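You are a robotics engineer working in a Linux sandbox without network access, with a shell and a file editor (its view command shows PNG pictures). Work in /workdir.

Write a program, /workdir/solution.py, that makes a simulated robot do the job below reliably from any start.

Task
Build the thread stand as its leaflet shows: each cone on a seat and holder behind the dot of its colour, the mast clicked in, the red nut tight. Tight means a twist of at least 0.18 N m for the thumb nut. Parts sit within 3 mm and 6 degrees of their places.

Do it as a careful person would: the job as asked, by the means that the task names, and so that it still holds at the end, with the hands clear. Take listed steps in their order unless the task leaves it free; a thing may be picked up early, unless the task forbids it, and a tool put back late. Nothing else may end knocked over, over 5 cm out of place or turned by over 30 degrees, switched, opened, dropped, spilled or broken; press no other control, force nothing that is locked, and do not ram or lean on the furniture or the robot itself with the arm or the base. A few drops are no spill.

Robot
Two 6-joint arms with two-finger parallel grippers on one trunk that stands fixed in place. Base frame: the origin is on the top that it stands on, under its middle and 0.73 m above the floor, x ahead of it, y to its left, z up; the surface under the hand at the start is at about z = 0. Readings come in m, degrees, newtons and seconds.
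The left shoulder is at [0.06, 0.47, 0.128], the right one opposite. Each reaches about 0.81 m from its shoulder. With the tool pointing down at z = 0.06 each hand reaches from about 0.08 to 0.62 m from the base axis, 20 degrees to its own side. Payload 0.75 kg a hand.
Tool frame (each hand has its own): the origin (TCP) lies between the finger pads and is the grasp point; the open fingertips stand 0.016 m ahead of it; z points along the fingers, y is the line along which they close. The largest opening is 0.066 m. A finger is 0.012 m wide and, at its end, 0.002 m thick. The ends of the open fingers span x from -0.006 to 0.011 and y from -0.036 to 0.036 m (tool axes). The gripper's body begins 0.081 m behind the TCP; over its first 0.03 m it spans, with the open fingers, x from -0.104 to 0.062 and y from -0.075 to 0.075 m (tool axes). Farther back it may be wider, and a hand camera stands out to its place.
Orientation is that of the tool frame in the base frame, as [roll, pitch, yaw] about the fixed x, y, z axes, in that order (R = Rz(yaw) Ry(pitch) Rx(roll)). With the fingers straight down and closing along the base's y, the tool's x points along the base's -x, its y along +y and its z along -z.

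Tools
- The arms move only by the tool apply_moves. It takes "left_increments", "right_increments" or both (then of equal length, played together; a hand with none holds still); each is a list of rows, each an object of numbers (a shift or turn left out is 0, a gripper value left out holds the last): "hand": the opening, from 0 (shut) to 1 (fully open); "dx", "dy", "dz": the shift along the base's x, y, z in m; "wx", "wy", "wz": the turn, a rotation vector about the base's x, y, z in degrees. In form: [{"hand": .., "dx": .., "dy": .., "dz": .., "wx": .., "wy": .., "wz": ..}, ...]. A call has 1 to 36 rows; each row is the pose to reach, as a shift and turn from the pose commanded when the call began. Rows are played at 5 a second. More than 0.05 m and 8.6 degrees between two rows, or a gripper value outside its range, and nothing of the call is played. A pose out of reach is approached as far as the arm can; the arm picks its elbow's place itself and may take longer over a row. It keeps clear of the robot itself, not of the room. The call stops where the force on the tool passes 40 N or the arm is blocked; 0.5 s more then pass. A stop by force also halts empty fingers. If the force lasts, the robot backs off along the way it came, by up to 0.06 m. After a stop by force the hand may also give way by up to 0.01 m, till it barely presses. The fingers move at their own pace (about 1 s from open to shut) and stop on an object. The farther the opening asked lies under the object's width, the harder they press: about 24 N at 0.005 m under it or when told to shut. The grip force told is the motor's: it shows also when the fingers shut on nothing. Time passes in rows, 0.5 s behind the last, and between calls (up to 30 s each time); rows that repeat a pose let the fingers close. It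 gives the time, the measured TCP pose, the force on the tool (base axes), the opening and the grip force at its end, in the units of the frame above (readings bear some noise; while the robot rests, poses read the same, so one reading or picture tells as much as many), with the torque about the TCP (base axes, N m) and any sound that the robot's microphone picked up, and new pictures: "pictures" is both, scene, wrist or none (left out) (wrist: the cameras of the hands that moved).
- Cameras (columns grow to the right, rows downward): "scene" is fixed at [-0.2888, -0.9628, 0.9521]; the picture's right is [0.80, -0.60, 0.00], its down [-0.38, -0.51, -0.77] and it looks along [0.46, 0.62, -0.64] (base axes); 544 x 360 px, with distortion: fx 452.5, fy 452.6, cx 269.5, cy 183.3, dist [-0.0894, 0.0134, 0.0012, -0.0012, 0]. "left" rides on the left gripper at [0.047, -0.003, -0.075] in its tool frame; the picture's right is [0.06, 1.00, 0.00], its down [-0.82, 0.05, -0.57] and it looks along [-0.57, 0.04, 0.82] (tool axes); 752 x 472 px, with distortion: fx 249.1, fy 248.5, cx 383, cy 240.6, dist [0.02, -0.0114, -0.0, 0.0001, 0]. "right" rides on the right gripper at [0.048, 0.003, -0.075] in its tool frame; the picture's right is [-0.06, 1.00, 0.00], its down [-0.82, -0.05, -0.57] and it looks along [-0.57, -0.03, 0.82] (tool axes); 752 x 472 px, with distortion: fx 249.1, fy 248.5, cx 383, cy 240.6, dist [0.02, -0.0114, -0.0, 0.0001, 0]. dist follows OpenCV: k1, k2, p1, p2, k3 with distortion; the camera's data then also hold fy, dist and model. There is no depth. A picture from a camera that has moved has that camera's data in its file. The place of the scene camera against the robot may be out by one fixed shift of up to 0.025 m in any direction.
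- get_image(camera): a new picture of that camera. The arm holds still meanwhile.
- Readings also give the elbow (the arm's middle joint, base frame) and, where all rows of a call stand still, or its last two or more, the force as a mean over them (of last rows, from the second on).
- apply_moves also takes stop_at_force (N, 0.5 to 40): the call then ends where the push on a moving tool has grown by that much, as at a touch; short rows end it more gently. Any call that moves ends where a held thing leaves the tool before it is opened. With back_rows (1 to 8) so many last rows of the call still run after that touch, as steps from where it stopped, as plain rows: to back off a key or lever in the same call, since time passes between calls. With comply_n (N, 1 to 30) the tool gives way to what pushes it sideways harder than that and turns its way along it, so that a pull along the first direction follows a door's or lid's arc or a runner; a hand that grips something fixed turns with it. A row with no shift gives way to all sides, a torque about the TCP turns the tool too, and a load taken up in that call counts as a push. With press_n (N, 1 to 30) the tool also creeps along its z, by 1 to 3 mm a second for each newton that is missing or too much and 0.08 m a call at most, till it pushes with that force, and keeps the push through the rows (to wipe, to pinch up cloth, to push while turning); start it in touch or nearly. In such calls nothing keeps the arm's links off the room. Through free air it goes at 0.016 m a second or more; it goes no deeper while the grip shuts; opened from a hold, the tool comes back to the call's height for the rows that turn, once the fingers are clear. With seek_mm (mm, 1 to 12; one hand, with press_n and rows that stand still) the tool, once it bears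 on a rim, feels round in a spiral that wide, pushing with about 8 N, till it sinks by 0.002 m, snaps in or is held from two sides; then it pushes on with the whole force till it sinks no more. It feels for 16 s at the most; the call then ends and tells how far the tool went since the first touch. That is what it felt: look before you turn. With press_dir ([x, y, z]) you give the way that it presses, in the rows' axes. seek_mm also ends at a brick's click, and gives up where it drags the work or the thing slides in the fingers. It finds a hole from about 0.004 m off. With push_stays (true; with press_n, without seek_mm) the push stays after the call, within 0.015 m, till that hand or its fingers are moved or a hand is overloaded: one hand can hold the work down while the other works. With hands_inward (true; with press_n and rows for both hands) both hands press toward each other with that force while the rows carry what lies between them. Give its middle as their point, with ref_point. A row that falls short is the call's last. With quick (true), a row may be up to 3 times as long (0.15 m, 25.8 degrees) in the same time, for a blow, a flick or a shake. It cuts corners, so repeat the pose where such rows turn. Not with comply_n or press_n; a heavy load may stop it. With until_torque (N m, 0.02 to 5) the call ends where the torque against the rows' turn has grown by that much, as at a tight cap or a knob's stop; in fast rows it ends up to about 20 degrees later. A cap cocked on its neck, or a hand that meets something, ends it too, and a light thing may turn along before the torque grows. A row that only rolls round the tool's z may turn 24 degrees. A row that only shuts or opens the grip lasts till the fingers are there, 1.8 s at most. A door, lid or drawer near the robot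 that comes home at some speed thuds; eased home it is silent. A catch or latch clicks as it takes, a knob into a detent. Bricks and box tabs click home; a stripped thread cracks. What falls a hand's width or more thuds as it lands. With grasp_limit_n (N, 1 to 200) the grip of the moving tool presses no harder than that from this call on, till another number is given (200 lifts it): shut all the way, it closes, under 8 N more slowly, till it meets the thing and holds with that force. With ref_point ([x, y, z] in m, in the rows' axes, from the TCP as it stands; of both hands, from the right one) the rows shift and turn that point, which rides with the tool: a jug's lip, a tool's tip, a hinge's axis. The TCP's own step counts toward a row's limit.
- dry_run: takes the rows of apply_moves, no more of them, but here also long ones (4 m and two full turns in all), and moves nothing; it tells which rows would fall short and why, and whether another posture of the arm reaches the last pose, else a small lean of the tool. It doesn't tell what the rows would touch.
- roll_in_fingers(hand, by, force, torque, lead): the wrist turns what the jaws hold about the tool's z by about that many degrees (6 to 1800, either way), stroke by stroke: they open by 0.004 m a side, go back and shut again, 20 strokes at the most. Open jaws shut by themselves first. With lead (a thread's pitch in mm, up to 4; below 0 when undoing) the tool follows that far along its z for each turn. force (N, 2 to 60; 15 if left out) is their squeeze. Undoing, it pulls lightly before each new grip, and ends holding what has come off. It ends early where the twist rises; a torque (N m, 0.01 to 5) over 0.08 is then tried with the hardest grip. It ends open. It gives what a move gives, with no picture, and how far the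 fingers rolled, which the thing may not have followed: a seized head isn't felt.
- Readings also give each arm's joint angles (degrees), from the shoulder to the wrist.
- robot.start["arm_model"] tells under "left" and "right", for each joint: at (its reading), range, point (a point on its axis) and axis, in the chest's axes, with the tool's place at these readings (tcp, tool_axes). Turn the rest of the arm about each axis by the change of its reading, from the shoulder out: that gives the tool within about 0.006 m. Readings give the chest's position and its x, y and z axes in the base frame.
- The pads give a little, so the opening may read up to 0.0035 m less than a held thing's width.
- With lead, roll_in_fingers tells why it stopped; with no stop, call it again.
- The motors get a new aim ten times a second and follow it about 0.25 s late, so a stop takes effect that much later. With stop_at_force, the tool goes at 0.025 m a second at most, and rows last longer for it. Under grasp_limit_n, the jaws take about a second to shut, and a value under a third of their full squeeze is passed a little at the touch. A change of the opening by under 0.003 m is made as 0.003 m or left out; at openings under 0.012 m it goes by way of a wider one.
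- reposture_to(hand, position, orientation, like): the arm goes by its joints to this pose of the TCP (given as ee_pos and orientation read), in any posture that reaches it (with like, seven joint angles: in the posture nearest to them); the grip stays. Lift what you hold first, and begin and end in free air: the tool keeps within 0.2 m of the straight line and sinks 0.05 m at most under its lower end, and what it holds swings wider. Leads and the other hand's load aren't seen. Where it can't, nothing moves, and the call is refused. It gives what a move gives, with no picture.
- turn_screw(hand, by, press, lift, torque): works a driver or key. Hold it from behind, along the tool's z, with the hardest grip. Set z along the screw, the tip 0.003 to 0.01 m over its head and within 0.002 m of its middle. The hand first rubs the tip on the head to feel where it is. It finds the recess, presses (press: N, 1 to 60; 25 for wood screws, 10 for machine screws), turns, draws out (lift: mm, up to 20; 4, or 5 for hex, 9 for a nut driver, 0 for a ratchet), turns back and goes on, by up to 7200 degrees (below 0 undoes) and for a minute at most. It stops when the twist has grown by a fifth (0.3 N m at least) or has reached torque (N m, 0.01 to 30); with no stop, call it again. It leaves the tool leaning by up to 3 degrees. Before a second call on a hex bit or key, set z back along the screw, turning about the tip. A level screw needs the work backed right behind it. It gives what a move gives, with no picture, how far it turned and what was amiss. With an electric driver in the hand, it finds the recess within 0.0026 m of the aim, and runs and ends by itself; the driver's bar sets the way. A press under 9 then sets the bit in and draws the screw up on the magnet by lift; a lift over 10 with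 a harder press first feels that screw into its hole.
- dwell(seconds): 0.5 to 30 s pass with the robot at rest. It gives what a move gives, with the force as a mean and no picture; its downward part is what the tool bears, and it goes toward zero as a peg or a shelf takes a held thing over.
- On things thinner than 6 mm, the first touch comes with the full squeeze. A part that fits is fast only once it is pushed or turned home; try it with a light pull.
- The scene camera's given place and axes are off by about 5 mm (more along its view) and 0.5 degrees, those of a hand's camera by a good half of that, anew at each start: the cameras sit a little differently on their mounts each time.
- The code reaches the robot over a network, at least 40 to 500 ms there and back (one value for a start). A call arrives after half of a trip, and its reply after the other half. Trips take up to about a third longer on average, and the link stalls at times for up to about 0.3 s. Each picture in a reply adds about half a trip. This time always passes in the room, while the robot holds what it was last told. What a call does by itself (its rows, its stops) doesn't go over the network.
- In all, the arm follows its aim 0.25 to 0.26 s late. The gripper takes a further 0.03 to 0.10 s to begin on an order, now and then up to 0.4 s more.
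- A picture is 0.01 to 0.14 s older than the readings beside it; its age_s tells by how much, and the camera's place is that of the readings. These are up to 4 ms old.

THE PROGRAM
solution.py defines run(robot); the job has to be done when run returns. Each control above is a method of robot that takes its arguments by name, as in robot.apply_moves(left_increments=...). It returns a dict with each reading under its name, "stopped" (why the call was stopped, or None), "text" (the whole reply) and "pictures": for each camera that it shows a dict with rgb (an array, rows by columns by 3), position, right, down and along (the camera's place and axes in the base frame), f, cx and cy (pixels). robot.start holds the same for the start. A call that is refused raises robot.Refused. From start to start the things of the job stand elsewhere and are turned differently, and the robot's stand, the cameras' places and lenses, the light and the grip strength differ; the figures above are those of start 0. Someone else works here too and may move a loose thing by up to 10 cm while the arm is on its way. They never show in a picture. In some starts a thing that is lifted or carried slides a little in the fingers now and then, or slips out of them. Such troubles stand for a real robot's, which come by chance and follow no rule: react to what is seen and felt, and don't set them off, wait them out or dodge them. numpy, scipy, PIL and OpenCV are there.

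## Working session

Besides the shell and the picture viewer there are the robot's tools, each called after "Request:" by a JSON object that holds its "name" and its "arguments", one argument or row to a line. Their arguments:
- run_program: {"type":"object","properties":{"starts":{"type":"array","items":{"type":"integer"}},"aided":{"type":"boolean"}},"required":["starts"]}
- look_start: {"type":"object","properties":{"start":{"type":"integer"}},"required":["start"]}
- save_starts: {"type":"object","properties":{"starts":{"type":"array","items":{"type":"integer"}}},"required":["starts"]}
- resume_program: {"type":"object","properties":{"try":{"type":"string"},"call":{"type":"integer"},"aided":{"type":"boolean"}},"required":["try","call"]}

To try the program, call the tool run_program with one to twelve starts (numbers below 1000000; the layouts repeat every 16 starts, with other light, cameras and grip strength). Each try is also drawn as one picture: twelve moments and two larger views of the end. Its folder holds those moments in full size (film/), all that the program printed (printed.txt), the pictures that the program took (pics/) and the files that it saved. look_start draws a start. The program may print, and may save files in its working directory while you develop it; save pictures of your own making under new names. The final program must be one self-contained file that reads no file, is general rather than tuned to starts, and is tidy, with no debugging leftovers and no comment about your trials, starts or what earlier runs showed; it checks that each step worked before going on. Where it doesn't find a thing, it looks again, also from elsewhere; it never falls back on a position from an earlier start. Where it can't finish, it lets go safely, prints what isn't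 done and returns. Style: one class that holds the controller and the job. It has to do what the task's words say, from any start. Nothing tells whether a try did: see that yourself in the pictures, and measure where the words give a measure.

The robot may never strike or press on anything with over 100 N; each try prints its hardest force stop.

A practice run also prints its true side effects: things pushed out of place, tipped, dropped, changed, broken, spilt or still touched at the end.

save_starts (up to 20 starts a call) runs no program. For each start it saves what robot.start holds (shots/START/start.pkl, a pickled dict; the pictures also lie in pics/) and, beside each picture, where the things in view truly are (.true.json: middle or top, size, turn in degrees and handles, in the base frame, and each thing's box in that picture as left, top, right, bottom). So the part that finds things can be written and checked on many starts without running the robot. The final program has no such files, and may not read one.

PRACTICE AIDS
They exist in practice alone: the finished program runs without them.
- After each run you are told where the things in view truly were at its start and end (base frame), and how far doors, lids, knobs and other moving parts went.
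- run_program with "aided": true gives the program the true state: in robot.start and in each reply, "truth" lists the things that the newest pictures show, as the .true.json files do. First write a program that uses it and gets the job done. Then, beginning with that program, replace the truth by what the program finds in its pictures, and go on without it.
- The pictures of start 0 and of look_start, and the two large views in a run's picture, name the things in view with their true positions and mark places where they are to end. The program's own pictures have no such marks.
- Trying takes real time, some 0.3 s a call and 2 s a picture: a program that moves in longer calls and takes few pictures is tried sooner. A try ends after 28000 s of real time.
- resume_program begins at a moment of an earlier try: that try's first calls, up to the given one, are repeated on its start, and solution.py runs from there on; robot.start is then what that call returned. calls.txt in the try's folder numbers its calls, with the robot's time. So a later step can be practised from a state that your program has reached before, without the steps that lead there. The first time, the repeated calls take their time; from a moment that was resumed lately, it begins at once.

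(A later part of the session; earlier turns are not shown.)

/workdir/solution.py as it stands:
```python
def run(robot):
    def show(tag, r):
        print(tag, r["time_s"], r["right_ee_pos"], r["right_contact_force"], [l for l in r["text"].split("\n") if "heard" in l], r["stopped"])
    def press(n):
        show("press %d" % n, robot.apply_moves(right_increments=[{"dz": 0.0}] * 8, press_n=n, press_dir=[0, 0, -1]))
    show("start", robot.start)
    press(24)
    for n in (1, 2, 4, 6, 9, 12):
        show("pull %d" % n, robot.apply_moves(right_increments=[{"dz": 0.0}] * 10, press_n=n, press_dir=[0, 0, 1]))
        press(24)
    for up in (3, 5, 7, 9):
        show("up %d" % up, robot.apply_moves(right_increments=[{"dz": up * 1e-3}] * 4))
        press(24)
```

Request:
{"name": "resume_program", "arguments": {
  "try": "036_start220",
  "call": 461
}}

```text
start 220: the program ran to its end; ended at 855 s after 21 calls; force stops 2, the hardest at 40 N; side effects: ts guide is still touched; ts collar is still touched; ts nut is still touched; picture: runs/040_start220/film.png
truly, at the start (base frame, m): cone seat middle [0.335, 0.091, 0.006], turned -82.0 degrees; cone holder middle [0.173, 0.131, 0.021], turned 112.0 degrees; overlock thread cone middle [0.343, -0.494, 0.054], turned -94.0 degrees; cone seat middle [0.363, 0.204, 0.006], turned -87.0 degrees; cone holder middle [0.302, -0.004, 0.021], turned -121.0 degrees; overlock thread cone middle [0.573, -0.433, 0.054], turned -93.0 degrees; cone seat middle [0.411, 0.097, 0.006], turned -85.0 degrees; cone holder middle [0.288, -0.084, 0.021], turned -89.0 degrees; overlock thread cone middle [0.376, -0.361, 0.054], turned -88.0 degrees; cone seat middle [0.464, 0.226, 0.006], turned 26.0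 degrees; cone holder middle [0.242, -0.02, 0.021], turned -89.0 degrees; overlock thread cone middle [0.471, -0.397, 0.054], turned -96.0 degrees; thread guide bar middle [0.148, -0.088, 0.006], turned 73.0 degrees; brass collar middle [0.481, -0.193, 0.005], turned 79.0 degrees; square mast middle [0.245, -0.326, 0.111], turned -114.0 degrees; thumb nut middle [0.303, -0.187, 0.008], turned 7.0 degrees
truly, at the end (base frame, m): cone seat middle [0.411, -0.264, 0.018], turned 158.0 degrees; overlock thread cone middle [0.41, 0.005, 0.077], turned -34.0 degrees; cone seat middle [0.41, -0.078, 0.018], turned -119.0 degrees; overlock thread cone middle [0.41, -0.078, 0.077], turned -48.0 degrees; cone seat middle [0.411, -0.182, 0.018], turned -10.0 degrees; overlock thread cone middle [0.41, -0.181, 0.077], turned -59.0 degrees; cone seat middle [0.41, 0.005, 0.018], turned 25.0 degrees; overlock thread cone middle [0.41, -0.264, 0.077], turned -79.0 degrees; thread guide bar middle [0.41, -0.13, 0.183], turned 89.0 degrees; square mast middle [0.41, -0.13, 0.113], turned -90.0 degrees; thumb nut middle [0.41, -0.13, 0.213], turned -170.0 degrees; thread stand leaflet middle [0.615, -0.109, 0.133], turned -91.0 degrees; press ram middle [0.405, 0.399, 0.054], turned -90.0 degrees; palm knob middle [0.26, 0.455, 0.013], turned -90.0 degrees; pivot pin middle [0.405, 0.349, 0.03], turned -90.0 degrees; press lever middle [0.325, 0.41, 0.015], turned -90.0 degrees
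start 809.8 [0.4097, -0.1288, 0.2226] [17.2, 16.4, 11.1] [] None
press 24 812.0 [0.4089, -0.1296, 0.2215] [15.2, 12.9, 31.3] [] None
pull 1 814.6 [0.4091, -0.1295, 0.2214] [-7.3, -9.3, -0.6] [] None
press 24 816.9 [0.4088, -0.1295, 0.2206] [3.8, 2.3, 4.1] [] stopped in row 8 (right hand): the force on the tool passed its limit at 40 N (the readings are from after the stop); the commanded pose is now the measured one
pull 2 819.5 [0.4088, -0.1295, 0.221] [-15.7, -14.1, -17.1] [] None
press 24 821.7 [0.4088, -0.1299, 0.2199] [9.0, 6.5, 29.9] [] None
pull 4 824.3 [0.409, -0.1298, 0.2199] [-15.2, -14.2, -16.0] [] None
press 24 826.5 [0.4089, -0.1298, 0.2187] [9.4, 7.5, 30.4] [] None
pull 6 829.1 [0.409, -0.1297, 0.2189] [-15.1, -13.9, -15.8] [] None
press 24 831.3 [0.4089, -0.1294, 0.2175] [9.5, 8.2, 29.6] [] None
pull 9 833.9 [0.4089, -0.1293, 0.2178] [-16.6, -16.0, -21.8] [] None
press 24 836.1 [0.4089, -0.1294, 0.2167] [9.9, 9.8, 27.7] [] None
pull 12 838.7 [0.409, -0.129, 0.2172] [-18.5, -16.9, -25.5] [] None
press 24 840.9 [0.4088, -0.1291, 0.2159] [10.2, 9.4, 25.5] [] None
up 3 842.3 [0.4088, -0.1291, 0.2159] [0.6, -0.5, 13.5] [] None
press 24 844.5 [0.4094, -0.129, 0.215] [8.6, 7.4, 36.0] [] None
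up 5 845.9 [0.409, -0.1293, 0.215] [-7.9, -8.1, 12.4] [] None
press 24 847.8 [0.4102, -0.1284, 0.2067] [3.9, 4.7, 5.2] [] stopped in row 7 (right hand): the force on the tool passed its limit at 40 N (the readings are from after the stop); the commanded pose is now the measured one
up 7 849.2 [0.4098, -0.1288, 0.2069] [-13.5, -12.7, -11.0] [] None
press 24 851.4 [0.4102, -0.1283, 0.2061] [7.2, 6.4, 32.2] [] None
up 9 852.8 [0.41, -0.1286, 0.2062] [-8.7, -8.4, 8.2] [] None
press 24 855.0 [0.4101, -0.1285, 0.2061] [1.3, 0.4, 29.5] [] None
```

```bash
cd /workdir; ls; wc -l src/*; cat mk.sh; cat /tmp/sub.py
```

```text
__pycache__
build.py
dev
final.py
layout.py
mk.sh
pics
runs
shots
show_true.py
solution.py
src
start0
   72 src/00_head.py
  103 src/10_geo.py
  202 src/20_shapes.py
  221 src/30_vision.py
  269 src/40_arm.py
  147 src/50_see.py
  176 src/55_find.py
  134 src/60_plan.py
  396 src/70_handle.py
 1720 total
#!/bin/bash
# usage: mk.sh [state.pkl to resume from]
cd /workdir; python3 - "$1" <<'PY'
import glob,sys,os
parts=[open(f).read().rstrip('\n') for f in sorted(glob.glob('src/[0-9]*.py'))]
out=parts[0]
for p in parts[1:]: out+=('\n\n' if p.startswith('    ') else '\n\n\n')+p
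tail=open('dev/tail.py').read()
if sys.argv[1]: tail=tail.replace('_RESUME = None','_RESUME = %r'%os.path.abspath(sys.argv[1]))
if os.environ.get('DROPS'): tail=tail.replace('_DROPS = {}','_DROPS = dict(%s)'%os.environ['DROPS'])
if os.environ.get('MISS'): tail=tail.replace('_MISS = {}','_MISS = dict(%s)'%os.environ['MISS'])
open('build.py','w').write(out+'\n'); open('solution.py','w').write(out+'\n'+tail)
PY
python3 -m py_compile solution.py
grep -v 'dbg(' build.py > final.py; [ -n "$FINAL" ] && cp final.py solution.py; python3 -m py_compile final.py
def sub(path, old, new):
    s=open('/workdir/src/'+path).read()
    assert s.count(old)==1,(path,old,s.count(old))
    open('/workdir/src/'+path,'w').write(s.replace(old,new))
```

```bash
cd /workdir; cat src/70_handle.py
```

```text
    # ------------------------------------------------------------ taking a part

    def locate(self, view, part):
        """Updates the part's pose from the view, also if it has been moved a little; tells whether it shows."""
        upright = part.pose[2, 2] > 0.998
        if upright and part.kind == "mast":  # its flanks mirror the table, and their false edges would twist it
            rough = self.match([view], part, spread_of(8, 8, 0.2, 0.1, 0.1, 0.05), (14, 9, 6, 4)).pose
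            fit = self.match([view], thing("mast", rough), spread_of(3, 3, 1, 0.4, 0.4, 4), (3, 2, 2), [part])
        else:
            height, tilt = (3, 0.6) if upright else (4, 4)
            fit = self.match([view], part, spread_of(8, 8, height, tilt, tilt, 6), (14, 9, 6, 4, 3, 2))
        dbg('locate', part.kind, round(fit.quality, 2), difference(fit.pose, part.pose) / [MM, MM, MM, DEG, DEG, DEG])
        if fit.quality < 0.65 and self.find_moved(view, part, 0.14, max(fit.quality + 0.05, 0.5)):
            return True
        if fit.quality > 0.45:
            part.pose = fit.pose
        return fit.quality > 0.45

    def grip(self, part, plan):
        """Takes hold of the part, after making sure from close by of where it is."""
        arm, opening = plan.arm, min(part.shape.width + 0.022, FULL_OPENING)
        self.engage(arm)
        tool = part.pose @ plan.grasp
        rise, contact = self.approach_height(part, tool), apply(plan.grasp, PAD)
        hover = shift(z=rise) @ tool
        part.failures.append((arm.side, plan.lean))
        if not self.travel(arm, self.solve(arm, hover), opening, max(0.13, hover[2, 3] - 0.025)):
            raise Setback(f"the way to the {part.kind} is barred")
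        for height in (rise - 0.024, 2 * MM):
            before = part.pose
            part.lost = not self.locate(self.look(arm), part)
            change = difference(part.pose @ shift(*contact), before @ shift(*contact))
            change[3:] *= (0, 0, part.shape.turns > 0 or abs(part.pose[2, 2]) < 0.7)
            if (part.lost or np.linalg.norm(change[:2]) > 0.012 or abs(change[5]) > 10 * DEG
                    or part.pose[:3, 2] @ before[:3, 2] < np.cos(12 * DEG)):
                part.failures.pop()
                raise Setback(f"the {part.kind} is not where it was")
            change[:3] = apply(part.pose, contact) - apply(tool, PAD)
            tool = moved(tool @ shift(*PAD), change) @ shift(*-PAD)
            self.slide(arm, shift(z=height) @ tool, 0.008)
        if not self.settle(arm, tool, 1.6 * MM, 1.8 * MM, 2):
            self.settle(arm, tool, 2.5 * MM, 3 * MM, 3)
        dbg('at grasp', difference(self.tool(arm), tool) / [MM, MM, MM, DEG, DEG, DEG])
        shut = np.linalg.norm(difference(self.tool(arm), tool)[:3]) < 9 * MM and self.set_opening(arm, 0)
        dbg('width', arm.opening * 1000)
        if not shut or abs(arm.opening - part.shape.width) > 6 * MM:
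            self.set_opening(arm, opening)
            self.slide(arm, shift(z=rise) @ tool)
            raise Setback(f"the fingers missed the {part.kind}")
        arm.held = Record(part=part, pose=inverse(self.tool(arm)) @ part.pose)

    def lift(self, arm):
        """Raises the held part clear of what it stood in or on, and looks how it is held."""
        part = arm.held.part
        rises = [self.site_pose(site)[2, 3] + site.depth + HOVER - part.pose[2, 3]
                 for site in self.sites if self.is_over(part, site)]
        rise = max([0.04 if part.kind == "mast" else 0.02] + [rise for rise in rises if rise < 0.09])
        self.slide(arm, shift(z=rise) @ self.tool(arm), 0.008)
        self.check_hold(self.look(arm))

    def is_over(self, part, site):
        return np.linalg.norm((part.pose - self.site_pose(site))[:2, 3]) < 0.012

    def check_hold(self, view, others=()):
        """Finds how the held part sits between the fingers."""
        held = view.arm.held
        held.part.pose = view.tool @ held.pose
        pads, play = view.tool @ shift(*PAD), 0.8
        if held.part.kind == "collar":  # it is so low that only the fingers' tips hold it
            pads, play = pads @ shift(z=6 * MM), 2.5
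        fit = fit_outline([view], [held.part], spread_of(play, 1, play, 0.5, 0.7, 0.7), pads, others, (5, 4, 3, 2))
        if fit.support < 0.6:
            first, most = fit.support, {"mast": 45, "collar": 90, "nut": 72}.get(held.part.kind, 18)
            for swing, sunk in itertools.product(np.arange(-most, most + 1, 4.5) * DEG, (0, 0.007, 0.014)):
                slip = shift(z=-sunk) @ pads @ turn(1, swing) @ inverse(pads)
                slid = Record(shape=held.part.shape, pose=slip @ held.part.pose)
                wide = fit_outline([view], [slid], spread_of(3, 1.5, 3, 1, 3, 1.5), pads, others, (12, 7, 4, 2))
                wide.support -= 0.1 * abs(swing) + 2 * sunk
                fit = wide if wide.support > max(first + 0.08, fit.support) and wide.count > 20 else fit
            dbg('wide', round(first, 2), round(fit.support, 2))
        dbg('in hand', round(fit.support, 2), fit.count, to_twist(inverse(view.tool) @ fit.pose @ inverse(held.pose)) / [MM, MM, MM, DEG, DEG, DEG])
        if fit.support > 0.4:
            held.pose = inverse(view.tool) @ fit.pose
        if held.part.kind == "mast":
            self.sight_foot(view)

    @staticmethod
    def sight_foot(view):
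        """Tilts the held mast about the pads, so that its foot lies at the first edge down its plain face."""
        held = view.arm.held
        eye = apply(inverse(held.pose), view.arm.mount[:3, 3])
        facing = turn(2, np.round(np.arctan2(eye[1], eye[0]) / (np.pi / 2)) * np.pi / 2)
        edge = apply(held.pose @ facing, np.array([(8, y, 0) for y in range(-4, 5)]) * MM)
        tilts = shift(*PAD) @ turn(1, np.arange(-7, 7, 0.1) * DEG) @ shift(*-PAD)
        pixels = project(view, apply(view.tool @ tilts, edge))[0]
        strength = np.linalg.norm(gradients(view, pixels)[1].mean(1), axis=1)
        peaks = (strength[1:-1] > np.maximum(strength[:-2], strength[2:])) & (strength[1:-1] > 5)
        dbg('foot', (np.flatnonzero(peaks) - 69) / 10, strength[1:-1][peaks], strength[:40].max())
        if peaks.any() and lookup(view.clear, pixels[:peaks.argmax() + 2]).all():
            held.pose = tilts[peaks.argmax() + 1] @ held.pose

    # ------------------------------------------------------------ putting it in place

    def seen_site(self, view, site):
        """The site's pose as this view shows it."""
        seen = self.sight_plate(view) if site.base is self.plate else None
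        if site.base is self.plate: dbg('plate', None if seen is None else (seen @ site.offset - self.site_pose(site))[:3, 3] * 1000)
        return self.site_pose(site) if seen is None else seen @ site.offset

    def sight_mast(self, view):
        """Updates the pose of the standing mast and of what sits on it."""
        top = [site.part for site in self.sites[12:] if site.part]
        others = self.obstacles(*top) + self.in_hand(view)
        stud = top[0].pose @ shift(z=0.19)
        fit = fit_outline([view], top, spread_of(3, 3, 1.5, 0.25, 0.25, 1), stud, others, (10, 7, 5, 3, 2))
        dbg('mast', round(fit.support, 2), fit.count, difference(fit.pose @ shift(z=0.2), top[0].pose @ shift(z=0.2)) / [MM, MM, MM, DEG, DEG, DEG])
        if fit.support > 0.45:
            change = shift(*difference(fit.pose @ shift(z=0.19), stud)[:3])
            for part in top:
                part.pose = change @ part.pose

    def peek(self, arm, hover):
        """Looks at the mast's top from beside the hover pose, where the held part doesn't hide it."""
        across = (0.025, -0.025) if arm.held.part.kind == "bar" else (0, 0.02, -0.02)
        for offset in itertools.product((-0.028, -0.015), across):
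            q = self.solve(arm, shift(*hover[:2, :2] @ offset) @ hover)
            if np.isfinite(q[0]) and self.travel(arm, q):
                return self.sight_mast(self.look(arm))

    def align(self, arm, site):
        """Brings the held part just over the site's mouth; gives the pose that it is to have there."""
        part, above = arm.held.part, shift(z=site.depth + HOVER)
        cost, home = self.best_delivery(arm, part, arm.held.pose, site)
        if np.isfinite(cost) and site.base and site.base.kind == "mast":
            self.peek(arm, above @ home)
            home = shift(*(self.site_pose(site) - home @ arm.held.pose)[:3, 3]) @ home
        if not (np.isfinite(cost) and self.travel(arm, self.solve(arm, above @ home))):
            raise Setback(f"the way to the {part.kind}'s place is barred")
        for _ in range(4):
            view = self.look(arm)
            self.check_hold(view)
            pose, held = self.seen_site(view, site), view.tool @ arm.held.pose
            step = 2 * np.pi / (part.shape.turns or 3600)
            pose = pose @ turn(2, step * np.round(yaw_of(inverse(pose) @ held) / step))
            error = difference(above @ pose, held)
            dbg('align', error / [MM, MM, MM, DEG, DEG, DEG])
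            if np.linalg.norm(error[:2]) < 2.5 * MM and abs(error[2]) < 4 * MM and np.linalg.norm(error[3:]) < 2 * DEG:
                break
            self.slide(arm, above @ self.delivering(part.shape, pose, arm.held.pose), 0.008)
        return pose

    def lower(self, arm, home, depth):
        """Lowers the held part through the site's mouth; tells whether it went all the way.

        The part counts as blocked where the arm trails its aim by more than it gives under a light push.
        """
        self.settle(arm, shift(z=depth + 3 * MM) @ home, 0.6 * MM, 2 * MM, 3)
        dbg('mouth', difference(self.tool(arm), shift(z=depth + 3 * MM) @ home) / [MM, MM, MM, DEG, DEG, DEG])
        give = np.clip(0.05 * ((home[:3, 3] - SHOULDER[arm.side])[:2] ** 2).sum(), 6.5 * MM, 15 * MM)
        aim = max(depth - 0.011, 0)
        while True:
            self.slide(arm, shift(z=aim) @ home, 0.007 if aim == 0 and depth > 0.04 else 0.003, touching=True)
            level = self.tool(arm)[2, 3] - home[2, 3]
            dbg('lowered', difference(self.tool(arm), shift(z=aim) @ home) / [MM, MM, MM, DEG, DEG, DEG], round(aim * 1000))
            if level < 2.5 * MM or level - aim > give:
                if level > np.clip(0.6 * depth, 4.5 * MM, 7.5 * MM): dbg('BLOCKED', round(level * 1000))
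                return level < np.clip(0.6 * depth, 4.5 * MM, 7.5 * MM)
            aim = 0 if aim > 0 and level < depth - 0.007 else aim - 0.005

    def has_taken(self, arm, site):
        """Whether the lowered part is truly in: the mast has to click, and the collar may have swivelled aside."""
        if site.kind == "collar":
            self.check_hold(self.look(arm), [site.base])
            return (self.tool(arm) @ arm.held.pose)[2, 2] > np.cos(25 * DEG)
        return site.kind != "mast" or self.click(arm)

    def click(self, arm):
        """Pushes the mast home; tells whether it was heard to snap in."""
        for force in (15, 22, 29):
            if not self.clicked:
                self.command(arm, [arm.command] * 8, press_n=force, press_dir=[0, 0, -1])
                dbg('press', force, apply(self.tool(arm), arm.held.pose[:3, 3]) * 1000, self.clicked)
        return self.clicked

    def turning(self, arm, stud, step):
        """The joint path that turns the tool about the stud in such steps, as far as it can go."""
        angles = step * np.arange(46)
        yaw = yaw_of(inverse(stud) @ self.tool(arm) @ arm.held.pose)
        nuts = stud @ shift(z=angles.clip(max=0) * PITCH / (2 * np.pi)) @ turn(2, yaw + angles)
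        path = self.solve(arm, nuts @ inverse(arm.held.pose))[1:]
        path = path[:np.argmin(np.r_[np.abs(np.diff(path, axis=0, prepend=[arm.q])).max(1) < 25 * DEG, False])]
        others = [t for t in self.obstacles() if t.kind not in ("mast", "bar", "collar")]
        return path[:np.argmin(np.r_[self.gaps(arm, path, 0.045, others).min(1) > 0.008, False])]

    @staticmethod
    def twist(arm, reply):
        """The torque against clockwise turning, as the wrist's last joint bears it."""
        return -np.dot(reply[arm.side + "_moment"], forward(arm.side, arm.q)[:3, 2])

    def wring(self, arm, nut, drag):
        """Turns the seated nut on in small steps; gives the greatest twist that it bore beyond the drag."""
        twists = [0, 0]
        for q in self.turning(arm, nut, -3 * DEG)[:8]:
            twists.append(self.twist(arm, self.play(arm, [q, q], touching=True)) - drag)
            dbg('tight', round(twists[-1], 2), round(arm.q[5] / DEG))
            if min(twists[-2:]) > TIGHT:
                break
        return np.minimum(twists[1:], twists[:-1]).max()

    def turn_back(self, arm, nut):
        """Lets go of the nut, turns the hand back as far as it goes and grips anew."""
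        self.set_opening(arm, SHAPES["nut"].width + 0.012)
        path = self.turning(arm, nut, 7 * DEG)
        if len(path):
            self.play(arm, path)
            self.settle(arm, self.tool(arm, path[-1]), 0.8 * MM, 2 * MM, 2)
        self.set_opening(arm, 0)
        self.feel_grip(arm)

    def tighten(self, arm, site):
        """Screws the held nut down the stud, stroke by stroke; tells whether it got tight."""
        drag, twists, lead = [], [0], 0.0
        for _ in range(45):
            nut = self.site_pose(site) @ shift(z=max(THREAD_LENGTH - lead, 0) - MM)
            path = self.turning(arm, nut, -7 * DEG)[:-2]
            if len(path):
                reply = self.play(arm, path, touching=True, until_torque=0.15)
                dbg('turn', len(path), apply(self.tool(arm), arm.held.pose[:3, 3]) * 1000, round(arm.q[5] / DEG), reply[arm.side + '_contact_force'], round(self.twist(arm, reply), 2), reply[arm.side + '_width'])
                if reply["stopped"]:
                    twists.append(self.wring(arm, nut, max(np.median(drag or [0]), 0.06)))
                else:
                    drag.append(self.twist(arm, reply))
                    lead += 7 * DEG * len(path) * PITCH / (2 * np.pi)
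            if max(twists) > TIGHT or sum(twist > 0.8 * TIGHT for twist in twists) > 2:
                return True
            if lead > 2.2 * THREAD_LENGTH:
                break
            self.turn_back(arm, nut)
        return False

    def release(self, arm, pose):
        """Lets go of the held part, which now has this pose, and draws the fingers clear of it."""
        part, arm.held = arm.held.part, None
        part.pose = pose
        self.set_opening(arm, min(part.shape.width + 0.011, FULL_OPENING))
        tool = self.tool(arm)
        self.slide(arm, shift(z=self.approach_height(part, tool) - 0.01) @ tool, 0.01)

    def insert(self, arm, site):
        """Brings the held part onto the site, feeling round if need be."""
        part = arm.held.part
        short = {"nut": THREAD_LENGTH, "mast": 2 * MM}.get(site.kind, 0)
        for ahead, aside in np.array(NUDGES) * MM:
            home = self.delivering(part.shape, shift(z=short) @ self.align(arm, site), arm.held.pose)
            x, y = home[:2, 1]
            home, self.clicked = shift(aside * x + ahead * y, aside * y - ahead * x) @ home, False
            if self.lower(arm, home, site.depth - short) and self.has_taken(arm, site):
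                return
            self.slide(arm, shift(z=site.depth - short + HOVER) @ home, 0.008)
        raise Setback(f"the {part.kind} does not go in")

    def leave(self, arm, site):
        """Fastens the held part on the site if it is the nut, lets go and looks whether it sits there."""
        part = arm.held.part
        fast = site.kind != "nut" or self.tighten(arm, site)
        if site.kind == "nut": dbg('TIGHT', fast)
        self.release(arm, self.site_pose(site))
        part.failures = []
        part.lost = not self.sits(arm, part, site)
        if part.lost or not fast:
            raise Setback(f"the {part.kind} does not sit " + ("in its place" if part.lost else "tight"))
        if site.kind != "table":
            part.placed, site.part = True, part
            if site.base is self.plate:
                self.calibrate()

    def sits(self, arm, part, site):
        """Looks whether the part sits on the site; in doubt, also from elsewhere."""
        across, heights = 3 if site.kind == "table" else 0.6, []
        for attempt in range(3):
            view = self.next_view(arm, part.pose[None, :3, 3], np.ones(1)) if attempt else self.look(arm)
            part.pose = pose = self.seen_site(view, site)
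            fit = self.match([view], part, spread_of(across, across, 4, 0.2, 0.2, 2), (8, 5, 3, 2))
            dbg('placed', round(fit.quality, 2), difference(fit.pose, pose) / [MM, MM, MM, DEG, DEG, DEG])
            part.pose = self.site_pose(site)
            if fit.quality > 0.4:
                heights.append(fit.pose[2, 3] - pose[2, 3])
                if abs(np.median(heights)) < (3 if site.kind == "nut" else 6) * MM:
                    return True
        return False

    def set_aside(self, arm):
        """Puts the held part down on a free place near by; upright, unless the hand can't do that."""
        part, here = arm.held.part, self.tool(arm)[:3, 3]
        sites = self.table_sites(part, here)[:120:3] + self.lying_sites(part, here)
        costs = np.array([self.best_delivery(arm, part, arm.held.pose, site)[0] for site in sites])
        if not np.isfinite(costs).any():
            raise Unfinished(f"there is no room to put the {part.kind} down")
        site = sites[costs.clip(5).argmin()]
        self.insert(arm, site)
        self.leave(arm, site)

    def let_down(self, arm):
        """Lowers the held part onto whatever is under it, and lets go."""
        path = self.solve(arm, shift(z=-np.arange(0, 0.3, 0.004)) @ self.tool(arm))
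        path = path[np.isfinite(path[:, 0])]
        free = self.gaps(arm, path, arm.opening, self.obstacles(), arm.held).min(1) > 0
        self.play(arm, [arm.q, *path[:np.argmin(np.r_[free, False])]], touching=True)
        self.release(arm, self.tool(arm) @ arm.held.pose)

    # ------------------------------------------------------------ the job

    def install(self, site, early):
        """Takes a fitting part to the site or a step nearer to it; tells whether that was the last step.

        Before the site's turn, the part is only brought out of a place where it would get hemmed in.
        """
        self.current = part = self.part_for(site)
        if part.lost:
            self.search(part)
        there = self.is_over(part, site) and part.pose[2, 2] > 0.99
        height = part.pose[2, 3] - self.site_pose(site)[2, 3]
        if there and abs(height) < 4 * MM and site.kind != "nut" and (site.kind != "mast" or self.clicked):
            part.pose, part.placed, site.part = self.site_pose(site), True, part
            return True
        threaded = there and site.kind == "nut" and abs(height) < THREAD_LENGTH - MM
        plan = threaded and self.cheapest(part, site) or self.plan(part, site)
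        if not (early and plan.site is site):
            dbg('PLAN', part.kind, part.pose[:2, 3] * 1000, plan.arm.side, round(plan.lean / DEG), round(plan.cost, 2), plan.site.kind)
            self.grip(part, plan)
            if not threaded:
                self.lift(plan.arm)
                self.insert(plan.arm, plan.site)
            self.leave(plan.arm, plan.site)
        return plan.site is site

    def work_at(self, site, early=False):
        """Fills the site, beginning anew after each setback."""
        for _ in range(12):
            try:
                for arm in self.arms.values():
                    if arm.held:
                        self.set_aside(arm)
                if site.part or self.install(site, early):
                    return
            except Setback as setback:
                dbg('SETBACK', setback)
                print(f"Starting the step anew: {setback}.")
        raise Unfinished(f"the {site.kind} could not be put in place")

    def lay_out_sites(self):
        """The places of the parts, in the leaflet's order."""
        def site(kind, colour, base, offset, mouth):
            return Record(kind=kind, colour=colour, base=base, offset=offset, depth=mouth - offset[2, 3], part=None)

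        for kind, height in (("seat", 0), ("holder", 11 * MM), ("cone", 11 * MM)):
            colours = self.dot_colours if kind == "cone" else [None] * len(PIN_Y)
            self.sites += [site(kind, colour, self.plate, shift(0, y, PLATE_TOP + height), PIN_TOP)
                           for y, colour in zip(PIN_Y, colours)]
        mast, = (part for part in self.parts if part.kind == "mast")
        self.sites += [site("mast", None, self.plate, shift(z=PLATE_TOP + 0.4 * MM), SOCKET_TOP),
                       site("bar", None, mast, shift(z=164.5 * MM) @ turn(2, np.pi / 2), 201 * MM),
                       site("collar", None, mast, shift(z=176.5 * MM), 201 * MM),
                       site("nut", None, mast, shift(z=186.5 * MM), 201 * MM)]
        for rank, place in enumerate(self.sites):
            place.rank = rank

    def withdraw(self):
        """Puts down what is still held, and takes the hands out of the way."""
        for arm, step in itertools.product(self.arms.values(), (self.set_aside, self.let_down, self.park)):
            try:
                if arm.held or step == self.park:
                    step(arm)
            except (Setback, Unfinished, self.robot.Refused) as trouble:
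                print(f"While clearing the {arm.side} hand: {trouble}.")

    def build(self):
        try:
            self.survey()
            self.lay_out_sites()
            for site in self.sites[:8]:
                self.work_at(site)
            for site in self.sites[12:]:
                self.work_at(site, early=True)
            for site in self.sites[8:]:
                self.work_at(site)
            print("The thread stand is built.")
        except (Unfinished, self.robot.Refused) as trouble:
            dbg('UNFINISHED', trouble)
            left = [" ".join(filter(None, (site.colour, site.kind))) for site in self.sites if site.part is None]
            print(f"Not finished: {trouble}. Not in place: {', '.join(left) or 'all parts'}.")
        self.withdraw()


def run(robot):
    ThreadStandBuilder(robot).build()
```

```bash
cd /workdir; cat src/00_head.py src/40_arm.py
```

```text
"""Builds the thread stand with two arms and their hand cameras.

The parts are found by fitting their known outlines to the pictures.  The screwed-down base
plate serves as a gauge, against which each arm's readings are calibrated.
"""
import itertools
from types import SimpleNamespace as Record

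import cv2
import numpy as np
from scipy.optimize import least_squares
from scipy.sparse.csgraph import dijkstra
from scipy.spatial import ConvexHull
from scipy.spatial.transform import Rotation

MM, DEG = 1e-3, np.pi / 180

# The arm.  Joints: waist, shoulder, elbow, roll, pitch, spin.
SHOULDER = {"left": np.array([0.06, 0.47, 0.128]), "right": np.array([0.06, -0.47, 0.128])}
UPPER_ARM, FOREARM, HAND_LENGTH = 0.30584, 0.30, 0.1997
JOINT_AXES = (2, 1, 1, 0, 1, 0)
JOINT_LOW = np.array([-150, -150, 20, -120, 18, -162]) * DEG
JOINT_HIGH = np.array([150, -14, 155, 120, 120, 162]) * DEG
LINK_WEIGHTS = ((1, (0.15, 0, 0), 7.8), (2, (0.15, 0, 0), 7.8), (6, (0, 0, -0.12), 6.9))
FRICTION_LEAD = np.array([0.14, 0.42, 0.42, 0.1, 0.16, 0.14]) * DEG
LEAD_PER_LOAD = np.array([0, 0.12, 0, 0, 0, 0]) * DEG
SAG_PER_LOAD = np.array([0, 0.21, 0.1, 0.7, 0.7, 0]) * DEG
SHOULDER_GUARD = 0.082  # the robot keeps the gripper's body this far from its own shoulder
TOUCH = 14  # N upward: more than the joints' friction makes the force read in free air
FULL_OPENING = 0.066
PAD = np.array([2.5, 0, 9.0]) * MM
PARKED = {"left": (0.22, 0.33, 0.30), "right": (0.27, -0.45, 0.30)}
LEANS = np.array([0, 10, 20, 30, 40, -12]) * DEG
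LEANS_AFTER_FALL = np.array([0, 20, -20, 40, 50, -45, 70, -70, 90, -90, 115, -115, 135, -135]) * DEG
STEEP_LEAN = 35 * DEG  # beyond it, a push tilts the wrist and so jams the part on its pin
HOVER = 10 * MM
NUDGES = ((0, 0), (0, 0), (2, 0), (-2, 0), (0, 2), (0, -2), (4, 0), (-4, 0), (6.5, 0), (-6.5, 0))  # mm

# One finger in mm: along the tool's x, outward from its pad, along the tool's z.
FINGER_HULLS = (
    ((9, 0, 17), (-1, 0, 17), (9, 2, 17), (-1, 2, 17), (-21, 4, -40), (-20, 4, -58), (20, 29, -41),
     (4, 28, -72), (18, 2, -35)),
    ((25, 23, -42), (25, 36.5, -43), (23, 29, -51), (14, 31, -69), (-9, 29, -71), (-21, 7, -64),
     (20, 3.5, -40)))
FINGER_EDGE = ((13.87, 15.1, -11.63), (8.86, 0.31, 16.82), (-1.02, -0.12, 15.66), (-21, 5.38, -39.78))

# The stand, in its plate's frame: x ahead, y along the pins, z up from the table.
PLATE_TOP, PIN_TOP, SOCKET_TOP = 11.8 * MM, 80 * MM, 41 * MM
PIN_Y = np.array([134.3, 52.1, -52.1, -134.3]) * MM
DOT_X, DOT_RADIUS = -42.5 * MM, 9.5 * MM
MAST_FOOT = 10.5 * MM  # above the table, while the mast waits in its wooden block
PITCH, THREAD_LENGTH = 1.25 * MM, 7 * MM
TIGHT = 0.32  # N m, well above the 0.18 asked for
CONE_COLOURS = ("yellow", "green", "purple", "pink")
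KIT = (*(("cone", colour, 1) for colour in CONE_COLOURS), ("seat", "black", 4), ("holder", "white", 4),
       ("nut", "red", 1), ("collar", "brass", 1), ("bar", "grey", 1), ("mast in block", "wood", 1))

# Ranges of log(R/G), log(B/G) and G, with the table's wood as the white reference.
WOOD, OVEREXPOSED = np.array([200.0, 148.0, 85.0]), 250
COLOURS = {
    "yellow": ((0.1, 0.55), (-9, -0.8), (50, 999)),
    "green": ((-9, -0.2), (-9, 0.1), (25, 999)),
    "purple": ((0.15, 9), (0.15, 9), (0, 999)),
    "pink": ((0.3, 0.95), (-0.15, 0.15), (45, 999)),
    "red": ((0.62, 9), (-0.5, 0.0), (0, 999)),
    "brass": ((0.15, 0.7), (-9, -0.7), (0, 999)),
    "black": ((-0.2, 0.25), (-0.38, 0.2), (0, 115)),
    "grey": ((-0.15, 0.2), (-0.33, 0.15), (70, 230)),
    "white": ((-0.15, 0.2), (-0.38, 0.15), (100, 999)),
    "steel": ((-0.2, 0.2), (-0.4, 0.25), (35, 999)),
    "wood": ((0.16, 0.6), (-0.95, -0.33), (30, 999)),
}
class Unfinished(Exception):
    """The job can't go on."""


class Setback(Exception):
    """A step has to be begun anew."""


class ThreadStandBuilder:
    """The controller of both arms, and the job."""

    def __init__(self, robot):
        self.robot = robot
        self.random = np.random.default_rng(0)
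        self.arms = {side: self.new_arm(side, robot.start) for side in SHOULDER}
        self.fixtures = [thing("arm base", shift(*at[:2])) for at in SHOULDER.values()]
        self.fixtures.append(thing("camera pole", shift()))
        self.parts, self.sightings, self.sites = [], [], []
        self.plate = self.block = self.leaflet = self.dot_colours = self.current = None
        self.clicked = False
        self.floor = 0.24  # the hands stay above the tallest part until all are found

    # ------------------------------------------------------------ the arms' state

    def new_arm(self, side, reply):
        picture = reply["pictures"][side]
        lens = np.array([[picture["f"], 0, picture["cx"]], [0, picture["fy"], picture["cy"]], [0, 0, 1]])
        size = picture["rgb"].shape[1::-1]
        arm = Record(side=side, held=None, errors=np.zeros(15), lead=np.zeros(6), wood=WOOD, finger_views=[],
                     focal=np.diag(lens)[:2], centre=lens[:2, 2], cameras=[],
                     straighten=cv2.initUndistortRectifyMap(lens, np.array(picture["dist"], float), None, lens, size,
                                                            cv2.CV_32FC2)[0])
        self.take_readings(arm, reply)
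        arm.command = forward(side, arm.q - SAG_PER_LOAD * gravity_load(arm.q))
        camera, axes = shift(*picture["position"]), np.transpose([picture[k] for k in ("right", "down", "along")])
        camera[:3, :3] = Rotation.from_matrix(axes).as_matrix()
        arm.mount = arm.told_mount = inverse(forward(side, arm.q)) @ camera
        return arm

    @staticmethod
    def take_readings(arm, reply):
        pose = shift(*reply[arm.side + "_ee_pos"])
        pose[:3, :3] = Rotation.from_euler("xyz", reply[arm.side + "_orientation"], degrees=True).as_matrix()
        arm.q, arm.opening = joints_for(arm.side, pose), reply[arm.side + "_width"]
        arm.borne = reply[arm.side + "_contact_force"][2] > TOUCH

    @staticmethod
    def joint_errors(errors, q):
        return errors[:6] + gravity_load(q) * np.r_[0, errors[[6, 7, 8, 8]], 0]

    def tool(self, arm, q=None, errors=None):
        """The true pose of the tool at the joint readings q."""
        q, errors = arm.q if q is None else q, arm.errors if errors is None else errors
        return forward(arm.side, q + self.joint_errors(errors, q)) @ from_twist(errors[9:])

    def solve(self, arm, tool):
        """The joint readings at which the tool truly has this pose; NaN where it can't."""
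        q = joints_for(arm.side, tool @ inverse(from_twist(arm.errors[9:])))
        q = q - self.joint_errors(arm.errors, q - arm.errors[:6])
        return np.where(((JOINT_LOW < q) & (q < JOINT_HIGH)).all(-1, keepdims=True), q, np.nan)

    # ------------------------------------------------------------ moving

    def command(self, arm, poses, opening=None, **options):
        """Sends the poses, as the robot reckons them, in as few calls as it takes."""
        for first in range(0, len(poses), 36):
            rows = [dict(zip(("dx", "dy", "dz", "wx", "wy", "wz"),
                             (difference(pose, arm.command) / [1, 1, 1, DEG, DEG, DEG]).tolist()))
                    for pose in poses[first:first + 36]]
            if opening is not None:
                rows[0]["hand"] = float(np.clip(opening / FULL_OPENING, 0, 1))
            reply = self.robot.apply_moves(**{arm.side + "_increments": rows}, **options)
            self.take_readings(arm, reply)
            arm.command = poses[first + len(rows) - 1]
            self.clicked |= "snap" in reply["text"] or "click" in reply["text"]
            if reply["stopped"] or "press_n" in options:
                self.forget_command(arm)
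                break
        self.feel_grip(arm)
        return reply

    def feel_grip(self, arm):
        """Notices from the fingers' opening that the held part has slipped out."""
        if arm.held and arm.opening < arm.held.part.shape.width - 7 * MM:
            part, pose, arm.held = arm.held.part, arm.held.pose, None
            part.pose, part.lost = self.tool(arm) @ pose, True
            raise Setback(f"the {part.kind} slipped out of the fingers")

    def play(self, arm, path, opening=None, touching=False, **options):
        """Plays joint angles as rows, each led by what sag and friction will take away."""
        aims, lead, previous = [], arm.lead, arm.q
        for q in path:
            most = friction(q)
            lead = (lead + most * (q - previous) / (0.06 * DEG)).clip(-most, most)
            aims.append(q - SAG_PER_LOAD * gravity_load(q) + lead)
            previous = q
        poses = [arm.command]
        for goal in forward(arm.side, np.array(aims)):
            start, step = poses[-1], difference(goal, poses[-1])
            pieces = int(max(np.linalg.norm(step[:3]) / 0.045, np.linalg.norm(step[3:]) / (8 * DEG))) + 1
            poses += [moved(start, step * k / pieces) for k in range(1, pieces + 1)]
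        before, arm.lead = arm.q, lead
        reply = self.command(arm, poses[1:], opening, **options)
        if not touching and not reply["stopped"]:
            balanced = arm.q - SAG_PER_LOAD * gravity_load(arm.q)
            implied = joints_for(arm.side, arm.command) - balanced
            arm.lead = np.where(np.abs(arm.q - before) > 0.3 * DEG, lead, implied.clip(-most, most))
            arm.command = forward(arm.side, balanced + 0.8 * arm.lead + 0.2 * implied)
        return reply

    @staticmethod
    def forget_command(arm):
        """After a call that ended by itself, the robot's aim is where the arm stands."""
        arm.lead = np.zeros(6)
        arm.command = forward(arm.side, arm.q)

    def slide(self, arm, goal, pace=0.015, **options):
        """Moves the tool on a straight line, by pace a row."""
        start = self.tool(arm)
        step = difference(goal, start)
        count = int(max(np.linalg.norm(step[:3]), 0.2 * np.linalg.norm(step[3:])) / pace) + 1
        path = self.solve(arm, np.array([moved(start, step * k / count) for k in range(1, count + 1)]))
        path = path[np.isfinite(path[:, 0])]
        return self.play(arm, np.vstack([path, path[-1:]]) if len(path) else [arm.q], **options)

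    def settle(self, arm, goal, across=0.7 * MM, along=1.5 * MM, tries=4):
        """Corrects the tool's pose until the readings agree with the goal; eases off if it bears on something."""
        for attempt in range(tries + 1):
            error = difference(goal, self.tool(arm))
            if arm.borne and error[2] < 0:
                dbg('BORNE', error / [MM, MM, MM, DEG, DEG, DEG])
                self.slide(arm, shift(z=1.5 * MM - error[2]) @ goal)
                return True
            if np.linalg.norm(error[:2]) < across and abs(error[2]) < along and np.linalg.norm(error[3:]) < 0.8 * DEG:
                return True
            if attempt < tries:
                self.slide(arm, goal)
        return False

    def set_opening(self, arm, opening):
        """Moves only the fingers, and goes on where a stop has halted them; tells whether they got there."""
        row = {"hand": float(np.clip(opening / FULL_OPENING, 0, 1))}
        for _ in range(3):
            reply = self.robot.apply_moves(**{arm.side + "_increments": [row, row]})
            self.take_readings(arm, reply)
            if not reply["stopped"]:
                return True
            self.forget_command(arm)
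        return False

    # ------------------------------------------------------------ keeping clear

    def obstacles(self, *but):
        """The things whose places are known, but for the given ones."""
        but += tuple(arm.held.part for arm in self.arms.values() if arm.held)
        return [t for t in [*self.fixtures, self.plate, self.block, self.leaflet, *self.parts]
                if t and not t.lost and not any(t is other for other in but)]

    def room(self, points, *but):
        """How far the points are from the nearest thing."""
        return np.min([distance_to(t.shape, apply(inverse(t.pose), points)) for t in self.obstacles(*but)], axis=0)

    @staticmethod
    def balls(arm, q):
        frames = link_frames(arm.side, q + arm.errors[:6])
        return np.stack([frames[..., link, :3, :] @ np.r_[at, 1] for link, at, _ in BALLS], -2)

    def gaps(self, arm, q, opening, obstacles, load=None):
        """For each row of q, the gaps to the table, to the other arm, to the own shoulder and to each solid near by."""
        carried = both_fingers(FINGER_POINTS, opening)
        if load:
            carried = np.vstack([carried, apply(load.pose, load.part.shape.skin)])
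        balls, sizes = self.balls(arm, q), np.array([ball[2] for ball in BALLS])
        points = np.concatenate([balls, apply(self.tool(arm, q), carried)], 1)
        radii = np.r_[sizes, np.zeros(len(carried))]
        other, = (a for a in self.arms.values() if a is not arm)
        theirs = np.vstack([self.balls(other, other.q), self.tool(other)[:3, 3]])
        apart = np.linalg.norm(balls[:, :, None] - theirs, axis=3) - sizes[:, None] - np.r_[sizes, 0.07]
        hand = np.r_[[ball[0] == 6 for ball in BALLS], np.ones(len(carried), bool)]
        inward = np.linalg.norm((balls - SHOULDER[arm.side]).clip((-9, -9, 0)), axis=2) - sizes
        columns = [(points[..., 2] - radii)[:, hand].min(1) - self.floor, apart.min((1, 2)) - 0.03,
                   2 * (inward[:, hand[:len(sizes)]].min(1) - SHOULDER_GUARD)]
        for obstacle in obstacles:
            for corners, planes in zip(obstacle.shape.corners, obstacle.shape.planes):
                corners = apply(obstacle.pose, corners)
                low, high = corners.min(0) - 0.025, corners.max(0) + 0.025
                rows, at = np.nonzero((points[..., 1] + radii > low[1]) & (points[..., 1] - radii < high[1])
                                      & (points[..., 0] + radii > low[0]) & (points[..., 0] - radii < high[0])
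                                      & (points[..., 2] - radii < high[2]))
                if len(rows):
                    planes = planes @ inverse(obstacle.pose)
                    distances = (points[rows, at] @ planes[:, :3].T + planes[:, 3]).max(1) - radii[at]
                    columns.append(np.full(len(q), 0.025))
                    np.minimum.at(columns[-1], rows, distances)
        return np.transpose(columns)

    def joint_line(self, arm, a, b, pace):
        step = difference(*self.tool(arm, np.array([b, a])))
        count = int(max(np.linalg.norm(step[:3]), 0.2 * np.abs(b - a).max(), 0.2 * np.linalg.norm(step[3:])) / pace) + 1
        return np.linspace(a, b, count + 1)[1:]

    def via_poses(self, arm, ends):
        """Joint angles over, behind, round and between the two ends of a way."""
        tools, steps = self.tool(arm, ends), np.array([0.02, 0.045, 0.075, 0.11, 0.15, 0.2, 0.25])[:, None]
        between = self.tool(arm, ends[0] + self.random.uniform(0, 1, (60, 1)) * (ends[1] - ends[0]))
        between = shift(*self.random.uniform((-0.14, -0.12, 0), (0.06, 0.12, 0.22), (60, 3)).T) @ between
        around = self.tool(arm, ends + self.random.normal(0, 10 * DEG, (12, 2, 6)))
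        poses = [shift(z=steps) @ tools, tools @ shift(z=-steps[::2]), between, around]
        vias = self.solve(arm, np.vstack([group.reshape(-1, 4, 4) for group in poses]))
        return vias[np.isfinite(vias[:, 0])]

    def route(self, arm, goal, opening, margin, height):
        """The shortest way that, away from its ends, keeps the margin to all things and the height; or None."""
        obstacles, ends = self.obstacles(), np.array([arm.q, goal])
        at_ends = self.gaps(arm, ends, opening, obstacles, arm.held) - 3 * MM

        def clear(q):
            away = self.tool(arm, q)[:, None, :3, 3] - self.tool(arm, ends)[:, :3, 3]
            room = (at_ends.min(1) + 0.25 * np.linalg.norm(away, axis=2)).min(1).clip(max=margin)
            lift = (at_ends[:, 0] - 0.01 + 0.8 * np.linalg.norm(away[..., :2], axis=2)).min(1).clip(max=height)
            gaps = self.gaps(arm, q, opening, obstacles, arm.held)
            return (gaps.min(1) > room) & (gaps[:, 0] > np.minimum(lift, np.inf if height else room))

        vias = self.via_poses(arm, ends)
        nodes = np.vstack([ends, vias[clear(vias)]])
        places = self.tool(arm, nodes)[:, :3, 3]
        lengths = (np.linalg.norm(places[:, None] - places, axis=2) + 0.01
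                   + 0.08 * np.abs(nodes[:, None] - nodes).max(2))
        checked = set()
        for _ in range(150):
            total, before = dijkstra(lengths, indices=1, return_predecessors=True)
            if not np.isfinite(total[0]):
                break
            way = [0]
            while way[-1] != 1:
                way.append(before[way[-1]])
            for a, b in zip(way, way[1:]):
                if (a, b) not in checked and not clear(self.joint_line(arm, nodes[a], nodes[b], 0.012)).all():
                    lengths[a, b] = lengths[b, a] = np.inf
                    break
                checked.add((a, b))
            else:
                return nodes[way]
        return None

    def travel(self, arm, goal, opening=None, height=0.0):
        """Goes to the joint angles round all obstacles, at the height if it can; tells whether it got there."""
        demands = ((0.016, height), (0.016, height / 2), (0.01, 0), (0.01, 0), (0.005, 0))
        for demand in demands if np.isfinite(goal).all() else ():
            way = self.route(arm, goal, max(arm.opening, opening or 0), *demand)
            if way is not None:
                legs = [self.joint_line(arm, a, b, 0.02 if arm.held else 0.028) for a, b in zip(way, way[1:])]
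                path = np.vstack([rows for leg in legs for rows in (leg, leg[-1:])])
                return not self.play(arm, path, opening)["stopped"]
        return False

    def parking(self, arm):
        return self.solve(arm, shift(*PARKED[arm.side]) @ pointing(0, 0))

    def park(self, arm):
        if np.abs(arm.q - self.parking(arm)).max() > 5 * DEG:
            self.travel(arm, self.parking(arm))

    def engage(self, arm):
        """Gets the other arm out of this one's way."""
        for other in self.arms.values():
            if other is not arm:
                self.park(other)
```

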